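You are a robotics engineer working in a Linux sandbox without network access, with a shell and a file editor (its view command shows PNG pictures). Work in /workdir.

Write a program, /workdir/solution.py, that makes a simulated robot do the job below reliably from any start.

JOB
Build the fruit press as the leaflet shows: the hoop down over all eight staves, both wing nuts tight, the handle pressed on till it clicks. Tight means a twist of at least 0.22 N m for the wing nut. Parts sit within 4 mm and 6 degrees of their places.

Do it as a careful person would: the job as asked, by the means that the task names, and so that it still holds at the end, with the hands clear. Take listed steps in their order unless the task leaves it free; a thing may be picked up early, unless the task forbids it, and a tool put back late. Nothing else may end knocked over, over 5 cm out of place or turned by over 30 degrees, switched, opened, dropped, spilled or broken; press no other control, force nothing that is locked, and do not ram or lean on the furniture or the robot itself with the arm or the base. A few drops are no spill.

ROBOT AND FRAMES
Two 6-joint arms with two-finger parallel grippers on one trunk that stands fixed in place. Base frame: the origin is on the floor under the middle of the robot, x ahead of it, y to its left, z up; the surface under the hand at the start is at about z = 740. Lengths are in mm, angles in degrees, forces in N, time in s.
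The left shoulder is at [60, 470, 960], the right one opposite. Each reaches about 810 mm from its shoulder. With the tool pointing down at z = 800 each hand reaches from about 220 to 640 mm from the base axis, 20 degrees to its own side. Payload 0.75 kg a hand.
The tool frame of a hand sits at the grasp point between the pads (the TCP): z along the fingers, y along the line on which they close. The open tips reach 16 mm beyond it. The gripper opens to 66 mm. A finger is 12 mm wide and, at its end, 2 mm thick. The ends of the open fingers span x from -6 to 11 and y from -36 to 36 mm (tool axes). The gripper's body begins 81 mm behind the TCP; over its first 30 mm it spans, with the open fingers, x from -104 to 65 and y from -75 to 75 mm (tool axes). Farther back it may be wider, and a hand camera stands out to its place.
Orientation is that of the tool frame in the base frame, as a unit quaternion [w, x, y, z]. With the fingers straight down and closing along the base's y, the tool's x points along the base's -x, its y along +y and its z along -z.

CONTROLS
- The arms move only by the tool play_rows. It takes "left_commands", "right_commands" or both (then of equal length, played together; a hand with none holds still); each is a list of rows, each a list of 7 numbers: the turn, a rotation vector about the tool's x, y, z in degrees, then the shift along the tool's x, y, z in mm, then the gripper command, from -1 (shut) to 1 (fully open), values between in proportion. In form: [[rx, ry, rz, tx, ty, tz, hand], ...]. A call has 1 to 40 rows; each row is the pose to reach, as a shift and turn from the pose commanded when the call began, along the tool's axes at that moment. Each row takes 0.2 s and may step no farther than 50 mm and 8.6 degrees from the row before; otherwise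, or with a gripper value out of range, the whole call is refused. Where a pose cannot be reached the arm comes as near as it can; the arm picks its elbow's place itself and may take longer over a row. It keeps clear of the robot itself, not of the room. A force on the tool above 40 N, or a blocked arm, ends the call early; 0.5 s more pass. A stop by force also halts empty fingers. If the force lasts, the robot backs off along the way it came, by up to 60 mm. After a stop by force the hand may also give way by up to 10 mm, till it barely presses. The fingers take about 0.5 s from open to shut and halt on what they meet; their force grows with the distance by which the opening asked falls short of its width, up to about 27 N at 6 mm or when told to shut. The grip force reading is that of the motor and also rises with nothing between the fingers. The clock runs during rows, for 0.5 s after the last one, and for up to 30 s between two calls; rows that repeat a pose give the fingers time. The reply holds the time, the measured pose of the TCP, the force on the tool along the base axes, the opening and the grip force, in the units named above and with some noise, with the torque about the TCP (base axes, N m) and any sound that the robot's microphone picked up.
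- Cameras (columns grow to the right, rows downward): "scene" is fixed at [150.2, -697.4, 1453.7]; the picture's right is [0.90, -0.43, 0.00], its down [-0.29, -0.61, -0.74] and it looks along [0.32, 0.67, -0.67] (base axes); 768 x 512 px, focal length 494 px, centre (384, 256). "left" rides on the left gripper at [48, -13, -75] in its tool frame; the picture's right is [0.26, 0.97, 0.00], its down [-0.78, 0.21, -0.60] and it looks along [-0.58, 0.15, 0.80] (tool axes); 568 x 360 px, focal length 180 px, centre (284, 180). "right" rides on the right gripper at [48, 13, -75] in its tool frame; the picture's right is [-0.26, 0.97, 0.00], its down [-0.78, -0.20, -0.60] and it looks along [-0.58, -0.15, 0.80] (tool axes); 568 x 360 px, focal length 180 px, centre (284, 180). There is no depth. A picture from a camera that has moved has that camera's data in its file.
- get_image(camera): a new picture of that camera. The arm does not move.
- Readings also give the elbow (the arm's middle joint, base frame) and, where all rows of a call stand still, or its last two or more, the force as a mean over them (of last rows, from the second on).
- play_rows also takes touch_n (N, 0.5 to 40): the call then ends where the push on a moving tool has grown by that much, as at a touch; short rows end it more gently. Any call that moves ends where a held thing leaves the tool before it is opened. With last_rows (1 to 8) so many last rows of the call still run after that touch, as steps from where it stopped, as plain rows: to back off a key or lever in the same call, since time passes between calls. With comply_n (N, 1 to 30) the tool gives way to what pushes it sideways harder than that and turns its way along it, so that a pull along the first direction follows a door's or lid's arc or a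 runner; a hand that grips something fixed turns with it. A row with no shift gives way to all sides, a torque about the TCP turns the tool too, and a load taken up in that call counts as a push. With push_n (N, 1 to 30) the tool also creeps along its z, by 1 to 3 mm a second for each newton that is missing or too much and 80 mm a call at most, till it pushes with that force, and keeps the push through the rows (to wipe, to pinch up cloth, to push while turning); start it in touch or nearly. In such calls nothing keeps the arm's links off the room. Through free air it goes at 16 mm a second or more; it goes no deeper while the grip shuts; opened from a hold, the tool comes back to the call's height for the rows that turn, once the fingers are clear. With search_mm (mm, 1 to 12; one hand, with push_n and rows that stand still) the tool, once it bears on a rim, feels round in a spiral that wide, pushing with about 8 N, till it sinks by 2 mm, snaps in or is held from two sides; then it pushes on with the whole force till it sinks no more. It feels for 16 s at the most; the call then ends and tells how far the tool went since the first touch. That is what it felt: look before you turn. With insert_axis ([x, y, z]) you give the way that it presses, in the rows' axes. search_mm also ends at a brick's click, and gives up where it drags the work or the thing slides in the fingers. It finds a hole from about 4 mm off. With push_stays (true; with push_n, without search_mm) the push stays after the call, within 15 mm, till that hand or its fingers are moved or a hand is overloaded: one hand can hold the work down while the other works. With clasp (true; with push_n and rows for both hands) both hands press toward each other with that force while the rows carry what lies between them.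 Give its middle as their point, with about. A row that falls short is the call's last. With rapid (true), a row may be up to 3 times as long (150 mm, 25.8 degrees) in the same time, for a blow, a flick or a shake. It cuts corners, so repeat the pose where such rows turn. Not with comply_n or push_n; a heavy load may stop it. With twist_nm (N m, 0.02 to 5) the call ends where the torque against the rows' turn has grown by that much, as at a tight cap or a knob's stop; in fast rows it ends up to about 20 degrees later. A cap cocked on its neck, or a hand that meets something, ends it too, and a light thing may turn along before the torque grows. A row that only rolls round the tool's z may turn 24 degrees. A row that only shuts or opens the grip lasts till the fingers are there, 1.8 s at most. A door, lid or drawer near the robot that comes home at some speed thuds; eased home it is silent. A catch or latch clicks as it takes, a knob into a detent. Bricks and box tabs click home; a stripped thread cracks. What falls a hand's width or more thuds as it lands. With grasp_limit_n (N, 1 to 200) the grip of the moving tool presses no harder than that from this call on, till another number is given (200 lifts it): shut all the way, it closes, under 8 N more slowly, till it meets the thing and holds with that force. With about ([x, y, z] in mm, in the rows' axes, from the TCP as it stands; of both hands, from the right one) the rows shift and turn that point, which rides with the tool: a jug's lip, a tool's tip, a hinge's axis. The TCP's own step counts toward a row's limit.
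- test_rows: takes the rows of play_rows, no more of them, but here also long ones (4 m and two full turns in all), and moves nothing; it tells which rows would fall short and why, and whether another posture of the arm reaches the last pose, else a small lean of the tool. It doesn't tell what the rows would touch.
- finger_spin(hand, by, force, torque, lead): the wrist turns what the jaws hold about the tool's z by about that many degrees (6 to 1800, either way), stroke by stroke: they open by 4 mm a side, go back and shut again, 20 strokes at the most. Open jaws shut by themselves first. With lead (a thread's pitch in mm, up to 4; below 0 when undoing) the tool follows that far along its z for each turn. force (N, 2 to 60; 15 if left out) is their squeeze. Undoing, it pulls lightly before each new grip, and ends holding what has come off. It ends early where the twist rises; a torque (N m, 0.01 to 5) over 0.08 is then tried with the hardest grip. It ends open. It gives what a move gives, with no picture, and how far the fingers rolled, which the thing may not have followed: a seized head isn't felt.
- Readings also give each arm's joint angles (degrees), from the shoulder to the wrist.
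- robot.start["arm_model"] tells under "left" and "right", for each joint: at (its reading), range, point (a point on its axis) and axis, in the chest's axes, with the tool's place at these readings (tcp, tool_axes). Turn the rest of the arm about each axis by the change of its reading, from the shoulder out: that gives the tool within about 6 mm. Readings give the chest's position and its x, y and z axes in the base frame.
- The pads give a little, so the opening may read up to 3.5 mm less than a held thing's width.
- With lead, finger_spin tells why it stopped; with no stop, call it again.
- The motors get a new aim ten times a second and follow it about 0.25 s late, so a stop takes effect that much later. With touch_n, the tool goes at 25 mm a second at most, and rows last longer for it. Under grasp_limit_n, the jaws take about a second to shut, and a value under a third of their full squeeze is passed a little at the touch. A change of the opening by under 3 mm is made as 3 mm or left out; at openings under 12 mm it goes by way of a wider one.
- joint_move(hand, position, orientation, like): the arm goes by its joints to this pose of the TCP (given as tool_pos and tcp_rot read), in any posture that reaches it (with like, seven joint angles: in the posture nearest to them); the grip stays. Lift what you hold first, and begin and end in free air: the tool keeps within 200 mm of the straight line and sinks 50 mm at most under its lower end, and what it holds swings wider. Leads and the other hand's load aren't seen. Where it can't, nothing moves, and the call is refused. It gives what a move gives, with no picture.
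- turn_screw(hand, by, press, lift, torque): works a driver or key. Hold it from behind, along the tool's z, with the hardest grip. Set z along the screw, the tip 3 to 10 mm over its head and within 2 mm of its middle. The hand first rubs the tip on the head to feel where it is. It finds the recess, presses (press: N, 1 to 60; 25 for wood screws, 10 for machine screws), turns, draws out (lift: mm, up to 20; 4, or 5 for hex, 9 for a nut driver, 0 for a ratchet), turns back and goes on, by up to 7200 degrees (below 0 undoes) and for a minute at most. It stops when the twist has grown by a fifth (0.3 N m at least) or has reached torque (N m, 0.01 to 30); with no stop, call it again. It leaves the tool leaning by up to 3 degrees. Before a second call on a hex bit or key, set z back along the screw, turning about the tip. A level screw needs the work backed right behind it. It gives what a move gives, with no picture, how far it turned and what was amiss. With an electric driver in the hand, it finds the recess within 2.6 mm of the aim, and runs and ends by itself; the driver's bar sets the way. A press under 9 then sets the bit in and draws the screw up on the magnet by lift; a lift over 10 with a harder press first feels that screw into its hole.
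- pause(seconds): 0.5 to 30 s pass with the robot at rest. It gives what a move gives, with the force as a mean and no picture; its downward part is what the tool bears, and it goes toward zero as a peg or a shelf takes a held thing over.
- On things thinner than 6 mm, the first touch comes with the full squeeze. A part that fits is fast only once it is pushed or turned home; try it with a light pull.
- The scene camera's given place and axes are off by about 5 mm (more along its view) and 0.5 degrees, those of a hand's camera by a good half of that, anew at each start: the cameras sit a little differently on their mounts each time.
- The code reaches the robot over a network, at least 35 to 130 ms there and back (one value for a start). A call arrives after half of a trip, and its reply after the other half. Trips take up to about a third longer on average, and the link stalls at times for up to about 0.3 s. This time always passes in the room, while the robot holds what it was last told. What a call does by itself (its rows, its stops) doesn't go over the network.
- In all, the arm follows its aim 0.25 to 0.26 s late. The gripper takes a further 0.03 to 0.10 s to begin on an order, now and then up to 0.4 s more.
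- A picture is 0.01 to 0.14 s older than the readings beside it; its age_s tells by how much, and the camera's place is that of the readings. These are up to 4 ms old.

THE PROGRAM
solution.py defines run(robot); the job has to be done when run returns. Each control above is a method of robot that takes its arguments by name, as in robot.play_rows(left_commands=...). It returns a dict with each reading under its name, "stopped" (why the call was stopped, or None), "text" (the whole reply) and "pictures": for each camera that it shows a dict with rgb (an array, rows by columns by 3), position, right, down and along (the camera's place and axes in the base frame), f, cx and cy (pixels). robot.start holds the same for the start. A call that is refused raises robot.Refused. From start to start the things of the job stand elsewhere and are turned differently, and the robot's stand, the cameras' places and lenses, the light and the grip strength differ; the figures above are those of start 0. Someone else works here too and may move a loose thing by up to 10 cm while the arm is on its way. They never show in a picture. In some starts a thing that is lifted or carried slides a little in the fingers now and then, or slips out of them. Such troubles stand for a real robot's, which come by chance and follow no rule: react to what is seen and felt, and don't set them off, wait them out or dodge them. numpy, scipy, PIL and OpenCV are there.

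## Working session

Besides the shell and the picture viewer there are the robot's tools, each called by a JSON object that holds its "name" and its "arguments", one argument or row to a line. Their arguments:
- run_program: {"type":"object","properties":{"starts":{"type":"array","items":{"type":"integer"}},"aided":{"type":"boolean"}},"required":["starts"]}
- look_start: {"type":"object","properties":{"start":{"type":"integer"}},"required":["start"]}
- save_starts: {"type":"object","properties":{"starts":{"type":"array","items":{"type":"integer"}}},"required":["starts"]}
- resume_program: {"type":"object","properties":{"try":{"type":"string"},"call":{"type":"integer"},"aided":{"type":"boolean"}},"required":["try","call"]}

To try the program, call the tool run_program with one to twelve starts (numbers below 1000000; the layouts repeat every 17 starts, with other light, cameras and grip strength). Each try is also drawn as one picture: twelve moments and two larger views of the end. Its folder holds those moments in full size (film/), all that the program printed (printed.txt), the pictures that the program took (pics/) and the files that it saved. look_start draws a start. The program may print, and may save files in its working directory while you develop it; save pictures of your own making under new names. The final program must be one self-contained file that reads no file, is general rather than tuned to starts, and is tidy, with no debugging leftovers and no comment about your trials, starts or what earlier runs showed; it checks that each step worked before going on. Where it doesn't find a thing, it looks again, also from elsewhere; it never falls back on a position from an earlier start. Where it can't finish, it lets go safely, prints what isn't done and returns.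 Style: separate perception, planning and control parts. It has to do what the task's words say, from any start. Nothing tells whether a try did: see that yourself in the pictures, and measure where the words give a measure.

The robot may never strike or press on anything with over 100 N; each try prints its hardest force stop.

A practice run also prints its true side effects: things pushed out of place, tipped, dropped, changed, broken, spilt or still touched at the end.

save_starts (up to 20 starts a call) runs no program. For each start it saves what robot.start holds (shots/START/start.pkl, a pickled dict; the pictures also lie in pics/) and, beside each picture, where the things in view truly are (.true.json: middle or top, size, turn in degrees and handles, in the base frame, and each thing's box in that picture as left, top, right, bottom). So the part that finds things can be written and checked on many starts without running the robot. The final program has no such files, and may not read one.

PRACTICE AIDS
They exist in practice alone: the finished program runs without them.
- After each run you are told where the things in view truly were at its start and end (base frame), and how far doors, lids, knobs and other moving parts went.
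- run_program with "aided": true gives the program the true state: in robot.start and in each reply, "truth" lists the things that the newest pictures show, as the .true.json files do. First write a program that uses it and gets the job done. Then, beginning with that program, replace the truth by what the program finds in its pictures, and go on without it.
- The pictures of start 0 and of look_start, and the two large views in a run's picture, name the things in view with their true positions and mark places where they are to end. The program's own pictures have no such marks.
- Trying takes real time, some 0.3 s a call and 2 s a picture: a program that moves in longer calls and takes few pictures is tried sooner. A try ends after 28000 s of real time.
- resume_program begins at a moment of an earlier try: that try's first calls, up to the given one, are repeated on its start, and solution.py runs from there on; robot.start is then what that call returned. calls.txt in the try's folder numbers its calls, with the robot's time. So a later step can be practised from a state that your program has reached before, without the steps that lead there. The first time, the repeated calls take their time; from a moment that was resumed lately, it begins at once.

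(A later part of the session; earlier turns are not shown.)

```bash
cd /workdir && cat src/i_hands.py
```

```text
class Hands:
    """Takes and leaves things with either arm, and keeps track of where they are."""

    def __init__(self, robot):
        self.arms = {hand: Arm(robot, hand) for hand in HANDS}
        self.things, self.front = [], 270.0

    def all(self, name):
        return [thing for thing in self.things if thing.name == name]

    def others(self, *things):
        return [item for item in self.things if item not in things]

    def riders(self, thing):
        """All that sits on a thing."""
        return [rider for item in self.things if item.seat is thing for rider in [item, *self.riders(item)]]

    def relocate(self, thing, place, doubt):
        change = place @ inv(thing.place)
        for item in [thing, *self.riders(thing)]:
            item.place = change @ item.place
        thing.doubt = doubt

    @staticmethod
    def lose(thing):
        """Notes that a thing has to be looked for, and all that it sits on."""
        while thing:
            thing.lost, thing = True, thing.seat

    def observe(self, view, thing, arm, **doubts):
        """Corrects a thing's place from a view, if that shows it; to bear out its place takes less than to move it."""
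        others = nearby(thing, self.others(arm.load))
        fit, rest = track_resting(view, thing, others, **doubts)
        if not fit.shows(thing.kind.faint):
            wider = track_resting(view, thing, others, shifts=6.0, turns=1.0)
            fit, rest = wider if wider[0].shows(thing.kind.faint + 0.12) else (fit, rest)
        moved = norm(apply(fit.place, thing.shape.centre) - thing.centre) > 3 or thing.doubt > 2
        shown = fit.shows(thing.kind.faint if moved else 0.3)
        if shown:
            thing.rest = rest
            self.relocate(thing, fit.place, 1.5)
        return shown

    def park(self, arm):
        if norm(twist(inv(arm.tool) @ parked(arm.hand))) > 40:
            self.go(arm, parked(arm.hand))

    def travel(self, arm, target):
        self.park(self.arms[other(arm.hand)])
        self.go(arm, target)

    def go(self, arm, target):
        arm.regain()
        start, goal, cloud = inverse(arm.hand, arm.tool), inverse(arm.hand, target), cloud_of(self.others(arm.load))
        for widening in (0.12, 0.04, 0.0):
            route = plan_route(arm.hand, start, goal, arm.solid, cloud, widening)
            if route:
                return arm.glide([arm.joints_for(forward(arm.hand, joints)) for joints in route])
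        raise Trouble("there is no clear way")

    def views_from(self, hand, tools):
        for tool in tools:
            self.travel(self.arms[hand], tool)
            if self.arms[hand].opening < 66 and not self.arms[hand].load:
                self.arms[hand].grip(66)
            yield self.arms[hand].look()

    def survey(self):
        return [view for hand in HANDS for view in self.views_from(hand, survey_poses(hand))]

    def views_round(self, hand, spot):
        return self.views_from(hand, lookouts(hand, spot, cloud_of(self.others(self.arms[hand].load))))

    def search(self, kind, known, spot, views, hunch=None):
        """Looks for a part near a spot, then all over the table; a hunch is a weak sighting that counts only then."""
        for hand in sorted(HANDS, key=lambda hand: norm(spot - SHOULDER[hand])):
            views += self.views_round(hand, spot)
            found = views and find(kind, views, known)
            if found:
                return found
        found = find(kind, views + self.survey(), known) or hunch
        if not found:
            raise Unfinished(f"the {kind.name} is nowhere to be seen")
        return found

    def refind(self, thing):
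        """Looks for a lost thing: where it was, in the berths that it may have dropped into, and on the table."""
        spot = np.array([*thing.centre[:2], TABLE_Z + 0.6 * thing.shape.vertices[:, 2].max()])
        known, whole = self.others(thing, *self.riders(thing)), thing.laden(self.riders(thing))
        views = list(self.views_round(nearest_hand(spot), spot))
        sightings = [(confirm(twin, views, known), twin) for twin in whole.hunches()]
        support, found = max(sightings, key=lambda pair: pair[0])
        if support < 0.55:
            found = self.search(whole.kind, known, spot, views, support > thing.kind.faint and found)
        same = min(thing.kind.symmetry, key=lambda same: norm(turn_of(inv(found.place @ same) @ thing.place)))
        self.relocate(thing, found.place @ same, 2.0 if found.seat else 5.0)
        thing.rest, thing.seat, thing.entry, thing.lost = found.rest @ same, found.seat, found.entry, False

    def approach(self, thing, stance):
        """Brings the open fingers round a thing, looking at it on the way."""
        arm, grasp = self.arms[stance.hand], stance.grasp
        same = min(thing.kind.symmetry, key=lambda same: norm(turn_of(inv(thing.place @ same) @ stance.place)))
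        thing.place, thing.rest, centre = thing.place @ same, thing.rest @ same, thing.centre

        def tool_at(back):
            place = shift(*thing.centre - centre) @ stance.place if grasp.rough else thing.place
            return place @ grasp.tool @ shift(z=-back)

        arm.opening = stance.opening
        self.travel(arm, tool_at(55))
        for back in (55, 25):
            if back < 55:
                arm.settle(tool_at(back), across=2.5, upward=5, tries=2)
            view = arm.look()
            seat_shown = not thing.seat or self.observe(view, thing.seat, arm)
            if not self.observe(view, thing, arm):
                thing.lost = True
                self.lose(None if seat_shown else thing.seat)
                raise Trouble(f"the {thing.name} is not where it was")
            change = twist(inv(stance.tool) @ tool_at(0))
            if norm(change[:3]) > 20 or norm(change[3:]) > 14:
                raise Misplaced(f"the {thing.name} lies otherwise than it seemed")
        arm.settle(tool_at(10), across=2.0, upward=4, tries=3)
        arm.probe(tool_at(10), tool_at(0))
        if not arm.touching:
            arm.settle(tool_at(0), across=1.5, upward=1.5, tries=4)
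        if norm(arm.miss(tool_at(0))) > 4.5:
            thing.doubt = 6.0
            raise Trouble(f"the fingers do not get round the {thing.name}")

    def grasp(self, thing, stance):
        arm, grasp = self.arms[stance.hand], stance.grasp
        self.approach(thing, stance)
        arm.ease()
        if arm.grip(0) < 3 or not grasp.rough and abs(arm.gap - grasp.width) > 4.5:
            thing.doubt = 8.0
            arm.release(stance.opening)
            raise Trouble(f"the fingers did not get the {thing.name}")
        offset = twist(inv(arm.tool) @ thing.place @ grasp.tool) * (grasp.give > 0.5) * (not grasp.rough)
        arm.load, arm.grasp, arm.held = thing, grasp, untwist(offset) @ inv(grasp.tool)

    def take(self, thing, stance):
        arm = self.arms[stance.hand]
        self.grasp(thing, stance)
        thing.seat, thing.entry, thing.berths = None, 0.0, [stance.berth]
        arm.lift(stance.berth.lift)

    def sight(self, arm, view, slacks):
        """Finds how the held thing sits in the fingers, as it may have slid."""
        arm.load.place = view.tool @ arm.held
        fit = track_held(view, arm.load, arm.held, arm.grasp.give, nearby(arm.load, self.things), slacks)
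        if fit.shows(0.36) and not arm.grasp.rough:
            arm.held = inv(view.tool) @ fit.place

    def inspect(self, arm, goal):
        """Looks at the held thing here, and again where it stands out well on the way to a goal."""
        view = arm.look()
        self.sight(arm, view, (1, 3))
        self.travel(arm, plain_pose(view, arm.load, arm.held, goal @ inv(arm.held), arm.solid,
                                    self.others(arm.load), self.front))
        self.sight(arm, arm.look(), (1, 3))

    def aim(self, arm, base):
        """Looks at the base that the held thing is to go on, and at that thing; tells whether the base shows."""
        view = arm.look()
        rest = copy.copy(view)
        rest.hidden = view.hidden | view.covered([(arm.load.shape, view.tool @ arm.held)], 3)
        shown = base is None or self.observe(rest, base, arm)
        self.sight(arm, view, (0.12, 1))
        return shown

    def enter(self, arm, stance, nudge):
        """Lowers the held thing till it stands or the base guides it; tells whether it got so far."""
        berth, lips = stance.berth, arm.load.kind.lips

        def place_at(height):
            return shift(z=height) @ berth.place @ nudge @ stance.tilt

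        self.inspect(arm, place_at(berth.lift))
        if norm(twist(inv(arm.tool @ arm.held) @ place_at(berth.lift))) > 15:
            self.travel(arm, place_at(berth.lift) @ inv(arm.held))
        shown = False
        for height, across in ((9, 1.5), (4, 0.9)):
            shown |= self.aim(arm, berth.base)
            arm.settle(place_at(berth.entry + height) @ inv(arm.held), apply(arm.held, lips), across, 2.5, 4)
        if not shown:
            self.lose(berth.base)
            raise Trouble(f"the {berth.base.name} is not where it was")
        if not berth.entry:
            arm.probe(place_at(4) @ inv(arm.held), place_at(-7) @ inv(arm.held))
            return True
        arm.lower(place_at(berth.entry + 4) @ inv(arm.held), berth.entry + 5, apply(arm.held, lips))
        self.aim(arm, berth.base)
        misses = apply(arm.tool @ arm.held, lips) - apply(berth.place, lips)
        return misses[:, 2].max() < max(0.55 * berth.entry, 3.2) and norm(misses[:, :2], axis=1).max() < 5

    def leave(self, stance):
        """Sets the held thing down at a berth and lets go; if it does not go in, tries a little to one side."""
        arm, berth = self.arms[stance.hand], stance.berth
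        thing = arm.load
        thing.berths.append(berth)
        wiggles = [rot_z(way * thing.kind.wiggle) for way in (1, -1) if thing.kind.wiggle]
        for nudge in [UPRIGHT, UPRIGHT, *wiggles, *(shift(*side[:2, 0] * 1.5) for side in turns(4))]:
            if self.enter(arm, stance, nudge):
                thing.put(berth.place, berth.base, berth.entry)
                arm.release(stance.opening)
                return self.check(arm, thing)
            arm.ease()
            arm.lift(max(20, berth.lift - (arm.tool @ arm.held - berth.place)[2, 3]))
        raise Trouble(f"the {thing.name} does not go in")

    def check(self, arm, thing):
        """Makes sure by sight that a thing sits where it was left."""
        askew = []
        for view in itertools.chain([arm.look()], self.views_round(arm.hand, thing.centre)):
            if thing.seat:
                self.observe(view, thing.seat, arm)
            else:
                thing.doubt = max(thing.doubt, 4.0)
            fit, rest = track_resting(view, thing, nearby(thing, self.things), shifts=2.5, turns=2.0)
            if fit.shows(thing.kind.faint) and not thing.seat:
                thing.rest = rest
                self.relocate(thing, fit.place, 2.0)
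                return self.relocate(thing, thing.levelled(), 2.0)
            if fit.shows(thing.kind.faint) and sits_alike(thing, fit.place):
                return None
            if fit.shows(thing.kind.faint + 0.1):
                askew.append(fit)
            if len(askew) > 1:
                break
        if askew:
            thing.put(max(askew, key=lambda fit: fit.support).place, None, thing.entry)
        thing.lost = not askew
        raise Trouble(f"the {thing.name} does not sit as it should")

    def stops(self, thing):
        """Berths at which a thing may wait on its way, in groups."""
        if thing.name == "stave":
            return [group for group in pockets(*self.all("foot")) + slots(*self.all("rack"))
                    if not any(group[0].holds(stave) for stave in self.all("stave"))]
        return [group for hand in HANDS for rest in thing.kind.rests[:2]
                for group in handy_places(thing, hand, self.others(thing), self.front, rest)]

    def bring(self, thing, targets, last_holds=None):
        """Brings a thing to one of some berths, by way of stops where no one grasp serves both ends."""
        holds = all_holds(thing.kind)
        last_holds, content, fetched, failures = last_holds or holds, 14.0, False, 0
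        for _ in range(10):
            _, start, end = plan_transfer(thing, targets, lambda: self.stops(thing), self.others(thing),
                                          last_holds, holds, content)
            if not (end or fetched or thing.seat):
                start, end = plan_fetch(thing, self.others(thing), self.front)
            if not end:
                raise OutOfReach(f"the {thing.name} cannot be brought to its place")
            try:
                self.take(thing, start)
                self.leave(end)
                if end.berth in targets:
                    return
                content, fetched = content + 15, start.grasp.rough
            except Trouble as trouble:
                print(f"Trying again: {trouble}.")
                if not (thing.lost or isinstance(trouble, Misplaced)):
                    failures += 1
                    holds, last_holds = shun(holds, start, failures), shun(last_holds, start, failures)
                self.recover()
        raise Unfinished(f"the {thing.name} could not be put in its place")

    def set_down(self, arm):
        """Frees a hand by leaving its thing where it was taken from, or at a stop that has not been tried."""
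        thing = arm.load
        thing.place = arm.tool @ arm.held
        holds = {(arm.hand, dataclasses.replace(arm.grasp, tool=inv(arm.held))): 0, (arm.hand, arm.grasp): 10}
        stops = [berth for group in self.stops(thing) for berth in group
                 if all(norm((group[0].place - tried.place)[:2, 3]) > 12 for tried in thing.berths[1:])]
        errand = Errand(thing.kind, thing.berths[:1] + stops, cloud_of(self.others(thing)), holds)
        if not errand.ends:
            raise Unfinished(f"there is no place for the {thing.name}")
        self.leave(errand.ends[0])

    def recover(self):
        """After trouble: empties the hands, draws them back, and finds what is lost."""
        for _ in range(3):
            try:
                for arm in self.arms.values():
                    if arm.load and arm.gap < 3:
                        arm.load.place, arm.load.lost, arm.load = arm.tool @ arm.held, True, None
                    if norm(arm.tool[:3, 3] - parked(arm.hand)[:3, 3]) > 40:
                        arm.withdraw()
                    if arm.load:
                        self.set_down(arm)
                for thing in self.things:
                    if thing.lost:
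                        self.refind(thing)
                return
            except Trouble as trouble:
                print(f"Trying again: {trouble}.")
        raise Unfinished("the hands could not be freed")

    def let_go(self, arm):
        """The last resort: lowers what a hand holds onto whatever lies below, and opens."""
        lowest = apply(arm.tool @ arm.held, arm.load.shape.vertices)[:, 2].min()
        arm.ease()
        arm.probe(arm.tool, shift(z=TABLE_Z - lowest - 5) @ arm.tool)
        arm.release(min(arm.gap + 20, 66))

    def draw(self, foot, stance, path):
        """Draws the foot by its rim toward the end of a path, as far as it and the hand have room."""
        arm, around = self.arms[stance.hand], cloud_of(self.others(foot))
        distances = distance_map(around)
        self.grasp(foot, stance)
        arm.load = None
        end = apply(on_table(*path[-1]) @ stance.grasp.tool, FINGERTIP)
        end[2] = apply(arm.tool, FINGERTIP)[2]
        course, pull, stalls = unit(end - apply(arm.tool, FINGERTIP)), 10.0, 0
        least_room = min(foot_room(planar(foot.place), distances) - 4, 10)
        while stalls < 6 and foot_room(planar(foot.place), distances) > least_room:
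            here, tool = apply(arm.tool, FINGERTIP), foot.levelled() @ stance.grasp.tool
            way, length = unit((end - here) * (1, 1, 0)), min((end - here) @ course, 15)
            tool = shift(*np.r_[(here + way * length)[:2], end[2]] - apply(tool, FINGERTIP)) @ tool
            if length < 4 or here[2] > end[2] + 5 or not has_room(stance, tool @ inv(stance.grasp.tool), around, 2):
                break
            try:
                arm.haul(tool, pull * way - np.clip(1.5 * (here[2] - end[2]), 0, 5) * UP)
            except Stopped:
                foot.doubt = 10.0
                break
            advance = (apply(arm.tool, FINGERTIP) - here) @ way
            pull += min(3.0 if advance < 2 else 0.3 * (0.6 * length - advance), 35 - norm(arm.force))
            stalls += advance < 2
            self.relocate(foot, arm.tool @ arm.held, 3.0)
            self.observe(arm.look(), foot, arm, turns=2.0)
            arm.held = inv(arm.tool) @ foot.place
        arm.haul(arm.tool, np.zeros(3))
        arm.release(stance.opening)
        self.check(arm, foot)

    def straddle(self, arm, nut):
        """Turns the open hand back, then sets the half-shut fingers on either side of the nut's wings."""
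        arm.grip(66)
        arm.roll(-75, 22)
        view = arm.look()
        for nut.doubt in (nut.doubt, 4.0):
            fit = track_spun(view, nut)
            if fit.shows(0.56):
                break
        nut.lost = not fit.shows(0.42)
        if nut.lost:
            raise Trouble("the nut is not on its post")
        nut.place, nut.doubt = fit.place, 0.7
        askew = wrap(heading((inv(arm.tool) @ nut.place)[:2, 0]), 180)
        if abs(askew) > 30:
            arm.roll(arm.rolled + askew, 22)
        level = swing(arm.tool[:3, 2], -UP) @ pose(arm.tool[:3, :3])
        arm.settle(shift(*nut.place[:3, 3] + 22.5 * UP) @ level, [(0, 0, 16)], across=2, upward=2, tries=6)
        arm.grip(23)

    def stroke(self, arm, frictions):
        """Turns a straddled nut by half a turn, or till it is tight; tells whether it is."""
        with contextlib.suppress(Stopped):
            arm.roll(150, 5.7, twist_nm=0.12)
            frictions.append(arm.torque)
            return False
        wanted = np.median(frictions or [0.1]) + TIGHT
        while arm.torque < wanted and arm.rolled < 165:
            with contextlib.suppress(Stopped):
                arm.roll(arm.rolled + 1.5, 1.5)
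        tight, slack = arm.torque >= wanted, arm.rolled - 14
        for _ in range(2):
            with contextlib.suppress(Stopped):
                arm.roll(slack, 3.5)
        return tight

    def screw(self, arm, nut):
        """Runs a nut down onto the head's bar and tightens it."""
        head, frictions, nut.doubt = nut.seat, [], 2.5
        for _ in range(24):
            self.straddle(arm, nut)
            if self.stroke(arm, frictions):
                break
        else:
            raise Trouble("the nut does not come tight")
        arm.grip(66)
        arm.withdraw()
        view, nut.doubt = arm.look(), 2.0
        shown, fit = self.observe(view, head, arm, shifts=2.5), track_spun(view, nut)
        nut.place = fit.place
        high = shown and fit.shows(0.5) and apply(inv(head.place), nut.place[:3, 3])[2] > BAR_TOP + 4
        if high and len(frictions) < 9:
            raise Trouble("the nut is stuck above the bar")
        nut.fast = True

    def press(self, handle):
        """Presses the handle home with a fingertip on either side of its hub, harder and harder till it clicks."""
        hand, local = pressing_stance(handle)
        arm, aside = self.arms[hand], 0.0

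        def tool_at(height):
            return handle.place @ shift(aside, 0, height) @ local

        arm.opening = 40.0
        self.travel(arm, tool_at(25))
        for aside in (0, -2, 2, -4, 4):
            self.observe(arm.look(), handle.seat, arm, shifts=2.5)
            arm.settle(tool_at(12))
            self.observe(arm.look(), handle.seat, arm)
            arm.settle(tool_at(4))
            arm.probe(tool_at(4), tool_at(-4))
            touch = arm.tool
            with contextlib.suppress(Stopped):
                for force in range(3, 37, 3):
                    sunk = (touch - arm.tool)[2, 3]
                    if self.clicked or sunk > 8:
                        break
                    arm.haul(shift(z=-sunk) @ touch, -force * UP)
            arm.withdraw()
            if self.clicked:
                return
        raise Trouble("the handle has not clicked")

    @property
    def clicked(self):
        return any("snap" in arm.heard for arm in self.arms.values())
```

```bash
cd /workdir && cat src/c_parts.py
```

```text
def finger_shape(side):
    tip = [(-1.9, 0, 16.2), (8.1, 0, 16.7), (8.1, 1.6, 16.7), (-1.9, 1.6, 16.2)]
    root = [(-26.6, 6.8, -55), (22.3, 7.3, -55), (22.3, 34.2, -55), (-25, 24, -55)]
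    bodies = [loft(root, tip), box(-17.8, 21.5, 7.1, 27, -85, -55),
              placed(shift(17.8, 0, -49) @ rot_x(-90), lathe([(9.4, 7.7), (9.4, 26.5)], 16))]
    if side < 0:
        bodies = [(vertices * (1, -1, 1), [face[::-1] for face in faces]) for vertices, faces in bodies]
    return bodies


FINGERS = {side: Shape([("black", body) for body in finger_shape(side)]) for side in (1, -1)}


def fingers_at(tool, gap):
    return [(FINGERS[side], tool @ shift(y=side * gap / 2)) for side in (1, -1)]


def jaws_shape(gap):
    return Shape([("black", placed(shift(y=side * gap / 2), body))
                  for side in (1, -1) for body in finger_shape(side)], 1.5)


def gripper_blocks(hand, gap):
    camera_y = 13 * SENSE[hand]
    housing = [box(-27, 32, -72, 72, -101, -76), box(38, 65, camera_y - 13, camera_y + 13, -92, -68),
               box(-104, -20, -22, 22, -137, -97), box(-27, 27, -27, 27, -170, -101), box(-33, 33, -35, 35, -230, -170)]
    blocks = [(block, 5.0) for block in housing]
    for side in (1, -1):
        knuckle = box(8, 27, *sorted((7 * side, 27 * side)), -59, -40)
        for block in (*finger_shape(side)[:2], knuckle):
            blocks.append((placed(shift(y=side * gap / 2), block), 0.0))
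    return blocks


@functools.lru_cache(maxsize=None)
def gripper_solid(hand, gap):
    return Solid(gripper_blocks(hand, gap))


FOREARM_SOLID = Solid([(box(-28, 28, -30, 30, 0, FOREARM), 5.0)])
FINGERTIP = np.array([3.0, 0.0, 16.0])

POST_X, POST_TOP, SHOULDER_Z, RIM_RADIUS, RIM_TOP = 100.8, 211.0, 185.8, 82.4, 61.6
FLOOR_Z, WALL_TOP, POCKET_RADIUS, HOOP_Z = 49.8, 65.8, 55.2, 134.8


def foot_shape():
    """The foot; its spout is drawn on both sides, so that it does not matter which way round it stands."""
    def octagon(profile):
        return placed(rot_z(22.5), ring([(r / np.cos(np.pi / 8), z) for r, z in profile], 8))

    def wedge(inner, outer, half, z):
        return [(inner, -0.3, z), (outer, -half, z), (outer, half, z), (inner, 0.3, z)]

    def pad(inner, outer, half, z):
        return [(inner, -half, z), (outer, -half, z), (outer, half, z), (inner, half, z)]

    def spout(y, half, low, high):
        return [(-half, y, low), (half, y, low), (half, y, high), (-half, y, high)]

    red = [lathe([(75.9, 36.1), (85.4, 49.2), (85.4, RIM_TOP), (79.3, RIM_TOP), (79.3, FLOOR_Z)], 48),
           octagon([(49.9, FLOOR_Z), (49.9, 62.4), (48.2, WALL_TOP), (46.3, WALL_TOP), (46.3, FLOOR_Z)]),
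           octagon([(64.6, FLOOR_Z), (64.6, WALL_TOP), (62.8, WALL_TOP), (60.5, 62.1), (60.5, FLOOR_Z)])]
    red += [placed(same, loft(spout(-81.4, 16, 42, 59.4), spout(-112.6, 7.1, 42.5, 47))) for same in turns(2)]
    red += [placed(rot_z(22.5 + 45 * k), loft(wedge(48.3, 63.1, 6.7, 61.8), wedge(51.4, 63.6, 5.4, WALL_TOP)))
            for k in range(8)]
    red += [placed(rot_z(45 + 90 * k), loft(pad(89.4, 107.2, 9.3, 3), pad(54.5, 75.8, 12.2, 38))) for k in range(4)]
    red += [placed(rot_z(a), box(82.4, 114, -12.9, 12.9, 41.5, 59.1)) for a in (0, 180)]
    pads = [placed(rot_z(45 + 90 * k) @ shift(98.5), lathe([(14.1, 0), (14.1, 3)], 16)) for k in range(4)]
    post = lathe([(7, 59.1), (7, SHOULDER_Z), (4, SHOULDER_Z), (4, POST_TOP - 1), (3, POST_TOP)], 16)
    return Shape([("red", body) for body in red] + [("black", body) for body in pads]
                 + [("steel", placed(shift(x), post)) for x in (POST_X, -POST_X)])


def rack_shape():
    walls = [placed(slot @ same, box(-21.9, 21.9, 6.7, 13.3, 0, 14.5)) for slot in RACK_SLOTS for same in turns(2)]
    return Shape([("wood", body) for body in [box(-64.7, 64.7, -94.7, 94.7, 0, 11.5), *walls]])


def stave_shape():
    def section(inset, z):
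        return [(x * (17.1 - inset), y * (5.1 - inset), z) for x, y in ((-1, -1), (1, -1), (1, 1), (-1, 1))]

    return Shape([("wood", loft(section(1.2, 0), section(0, 4), section(0, 96), section(1.2, 100)))], 2.0)


def head_shape():
    spindle = lathe([(7.4, 10), (7.4, PEG_ROOT), (4.9, PEG_ROOT), (4.9, 117.4), (3.5, PEG_TOP)], 16)
    holes = [("hole", placed(shift(x), lathe([(4.6, BAR_TOP - 0.1), (4.6, BAR_TOP + 0.1)], 12)))
             for x in (POST_X, -POST_X)]
    return Shape([("wood", lathe([(46.2, 0), (46.2, 10)], 40)), ("red", box(-116, 116, -14, 14, BAR_LOW, BAR_TOP)),
                  ("red", lathe([(15.9, BAR_TOP), (14, 75)])), ("steel", spindle), *holes])


def nut_shape(colour="brass"):
    wing = prism([(8.7, 0.1), (13.7, 3.7), (21, 12.3), (19.9, 22), (13.2, 21.9), (5.2, 12)], -1.8, 1.8)
    return Shape([(colour, ring([(4.2, 0), (9.1, 0), (9.1, 12.2), (4.2, 12.2)], 16))]
                 + [(colour, placed(rot_z(a) @ rot_x(90), wing)) for a in (0, 180)], 1.5)


def handle_shape():
    def section(radius, y):
        return [(x + radius * math.cos(angle), y, 10 + z + radius * math.sin(angle))
                for k, (x, z) in enumerate([(4, 3), (-4, 3), (-4, -3), (4, -3)])
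                for angle in np.radians(90 * k + np.arange(0, 91, 30))]

    end = [(0.1, 55), (1.5, 54.6), (2.6, 53.5), (3, 52)]
    bar = loft(*[section(radius, y) for radius, y in end], *[section(radius, -y) for radius, y in end[::-1]])
    return Shape([("black", lathe([(12.9, 0), (12.9, 19.5), (6.5, 23)], 20)), ("black", bar)], 2.0)


RACK_SLOTS = [shift(x, y, 11.5) for x in (-35, 35) for y in (-75, -25, 25, 75)]
BAR_LOW, BAR_TOP, PEG_ROOT, PEG_TOP = 49.5, 62.5, 105.3, 121.0
FOOT, RACK, HEAD, NUT, HANDLE = foot_shape(), rack_shape(), head_shape(), nut_shape(), handle_shape()
STAVE = stave_shape()
HOOP = Shape([("black", ring([(66, 0), (69.5, 0), (69.5, 18), (51.3, 18), (51.3, 15)]))])
DISC = Shape([("steel", lathe([(40, 0), (44.5, 4), (44.5, 6)], 40)), ("steel", lathe([(8, 6), (8, 25), (7, 26)], 16))])

UPRIGHT, NUT_ROLL = np.eye(4), 15.0


def resting(shape, turned):
    """The pose of a shape that is turned so and lies on the origin."""
    return shift(*-apply(turned, shape.centre)[:2], -apply(turned, shape.vertices)[:, 2].min()) @ turned


@dataclasses.dataclass(eq=False)
class Grasp:
    """A way to hold a part: the tool's pose in the part's frame.

    A lean above 0 puts the camera underneath.  With a tilt the part is left on its edge, to drop flat by itself.
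    A rough grasp only serves to move the part: it may turn any way as the fingers shut.
    """

    name: str
    tool: np.ndarray
    width: float
    lean: float
    cost: float
    tilt: np.ndarray = None
    rough: bool = False

    @property
    def give(self):
        """How far the part may sit off its pose, along and about the tool's axes; flat faces line up with the pads."""
        return np.array((3, 0.3, 3, 0.15, 4, 0.15) if self.name == "faces" else (3, 0.6, 3, 1.5, 4, 2.5))


def pinch(name, centre, yaw, width, depth, leans, cost=0.0, best=5.0, frame=UPRIGHT):
    """The grasps that close on the same spots; the tips reach so deep past the centre."""
    frame = frame @ shift(*centre) @ rot_z(yaw) @ POINTING_DOWN
    return [Grasp(name, frame @ rot_y(-lean) @ shift(z=depth) @ shift(*-FINGERTIP), width, lean,
                  cost + (0 if best is None else ((lean - best) / 25) ** 2)) for lean in leans]


def stave_grasps():
    """By its upper end; the steep leans serve for one that lies."""
    def by_end(name, yaw, width, depth, leans, cost=0.0, best=5.0):
        return pinch(name, (0, 0, 91), yaw, width, depth, leans, cost, best)

    steep = (-60, -50, 50, 60)
    return (by_end("faces", 0, 10, 10, range(-15, 26, 5)) + by_end("faces", 0, 10, 10, (30, 35, 40), 3)
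            + by_end("edges", 90, 34, 10, range(-15, 41, 5))
            + by_end("faces", 0, 10, 6, steep, 15, None) + by_end("edges", 90, 34, 2, steep, 15, None))


def nut_grasps():
    """By the tips of its wings, also when it has rolled onto one of them; or across its body."""
    def by_tips(name, height, yaw, lean, cost):
        return pinch(name, (0, 0, height), yaw, 41, 5 + 2 * max(0, 1 - abs(abs(lean) - 90) / 25), [lean], cost, None)[0]

    grasps = [by_tips("tips", 14.5, 90, lean, 0) for lean in range(-140, 141, 5)]
    grasps += [by_tips("rolled", 16, 90 + way * NUT_ROLL / 2, side * lean, 1 + abs(lean - 90) / 20)
               for way in (1, -1) for side in (1, -1) for lean in range(45, 136, 10)]
    for grasp in [copy.copy(grasp) for grasp in grasps if 45 <= abs(grasp.lean) <= 75]:
        axis = grasp.tool[:3, 1] * np.sign(grasp.lean)
        edge = shift(*np.cross(axis, UP) * 9)
        grasp.tilt, grasp.cost = edge @ turn(22 * axis) @ inv(edge), grasp.cost + 2
        grasps.append(grasp)
    lying = inv(resting(NUT, rot_x(90)))
    return grasps + [grasp for flip in (0, 180)
                     for grasp in pinch("body", (0, 4, 9), flip, 15, 5, range(-20, 31, 10), 8, None, lying)]


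@dataclasses.dataclass(eq=False)
class Kind:
    """A kind of part: shape, colour, the turns that leave it the same, how it can be held and how it can rest."""

    name: str
    shape: Shape
    colour: str
    symmetry: list
    grasps: list = ()
    lying: list = ()            # the turns from upright in which it may also rest
    confusion: float = 120.0    # its outline from above may look alike when it is turned by this much
    lips: list = ((0, 0, 0),)   # the points that have to meet their places as it is fitted
    play: tuple = (3.5, 4.0)    # how far it may be tilted and turned in its place
    wiggle: float = 0.0         # the turn that is tried where it does not go in
    faint: float = 0.45         # the least support of a fit that counts as a sighting
    fitted: Shape = None        # its shape off the table, where it may mirror other colours

    def __post_init__(self):
        self.rests = [UPRIGHT, *(resting(self.shape, way) for way in self.lying)]
        self.fitted = self.fitted or self.shape

    def laden(self, riders):
        """This kind with other shapes, each in its pose on it, as a part of its own shape."""
        bodies = [(colour, placed(place, body)) for shape, place in riders for colour, body in shape.bodies]
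        return dataclasses.replace(self, shape=Shape(self.shape.bodies + bodies), fitted=None) if bodies else self


KINDS = {kind.name: kind for kind in [
    Kind("foot", FOOT, "red", turns(2), confusion=20.0),
    Kind("rack", RACK, "wood", turns(2), confusion=60.0),
    Kind("disc", DISC, "speckled", turns(24), pinch("knob", (0, 0, 18), 0, 16, 8, range(-10, 51, 10)),
         play=(4.5, 180)),
    Kind("stave", STAVE, "wood", turns(2) + [shift(z=100) @ rot_x(180) @ same for same in turns(2)], stave_grasps(),
         [rot_x(90), rot_y(90)], wiggle=2.5),
    Kind("hoop", HOOP, "black", turns(24),
         [grasp for yaw in (90, -90) for grasp in pinch("wall", (60.4, 0, 14), yaw, 18, 4.5, range(-10, 41, 10))],
         play=(3.5, 180), faint=0.38),
    Kind("head", HEAD, "red", turns(2),
         [grasp for yaw in range(0, 180, 15) for grasp in pinch(
             "along" if abs(yaw - 90) < 20 else "across", (0, 0, 90), yaw, 15, 9, range(-10, 51, 10), best=15)],
         lips=[(POST_X, 0, BAR_LOW), (-POST_X, 0, BAR_LOW)], wiggle=0.8),
    Kind("nut", NUT, "brass", turns(2), nut_grasps(),
         [rot_x(90), rot_x(90) @ rot_z(NUT_ROLL), rot_x(90) @ rot_z(-NUT_ROLL), rot_x(126)],
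         play=(7, 180), faint=0.38, fitted=nut_shape("any")),
    Kind("handle", HANDLE, "black", turns(2), pinch("hub", (0, 0, 13), 90, 26, 7, range(-40, 51, 10))
         + [grasp for yaw in (68, 112) for grasp in pinch("hub", (0, 0, 15), yaw, 26, 5, range(-40, 51, 10), 2)],
         play=(10, 3.5), faint=0.4),
]}


class Thing:
    """A part as last seen.

    rest is its pose over the spot of the table that it stands on, and doubt how far off it may be.
    seat is the thing that it sits on, and entry how far it has to rise to come free of that.
    berths are those between which it was last carried.
    """

    def __init__(self, kind, place, rest=UPRIGHT, doubt=8.0):
        self.kind, self.name, self.colour = kind, kind.name, kind.colour
        self.place, self.rest, self.doubt = place, rest, doubt
        self.seat, self.entry, self.berths, self.lost, self.fast = None, 0.0, [], False, False

    @property
    def shape(self):
        return self.kind.fitted if self.seat else self.kind.shape

    @property
    def centre(self):
        return apply(self.place, self.shape.centre)

    def put(self, place, seat, entry):
        """Notes that it was left in this pose."""
        self.place, self.seat, self.entry, self.doubt = place, seat, entry, 1.5
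        place = seat.levelled() @ inv(seat.place) @ place if seat else place
        self.rest = shift(*-place[:2, 3], -TABLE_Z) @ place

    def levelled(self):
        """The nearest pose in which it rests as it should."""
        turned = self.place @ inv(self.rest)
        level = on_table(0, 0, heading((turned[0, 0] + turned[1, 1], turned[1, 0] - turned[0, 1]))) @ self.rest
        return shift(*(self.centre - apply(level, self.shape.centre))[:2]) @ level

    def laden(self, riders):
        """A twin of it whose shape takes in these things."""
        twin = copy.copy(self)
        twin.kind = self.kind.laden([(item.shape, inv(self.place) @ item.place) for item in riders])
        return twin

    def hunches(self):
        """Twins of it where it was last seen, and in the berths between which it was carried."""
        yield copy.copy(self)
        for berth in self.berths:
            twin = copy.copy(self)
            twin.put(berth.place, berth.base, berth.entry)
            yield twin

    def tumbled(self):
        """Twins of it in the other ways in which it may have come to rest on the same spot."""
        for rest in () if self.seat else self.kind.rests:
            rest = max((rest @ same for same in self.kind.symmetry), key=lambda rest: rest[2, :3] @ self.rest[2, :3])
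            if 10 < angle_between(rest[2, :3], self.rest[2, :3]) < 50:
                twin = Thing(self.kind, self.place, rest, max(self.doubt, 3.0))
                twin.place = twin.levelled()
                yield twin
```

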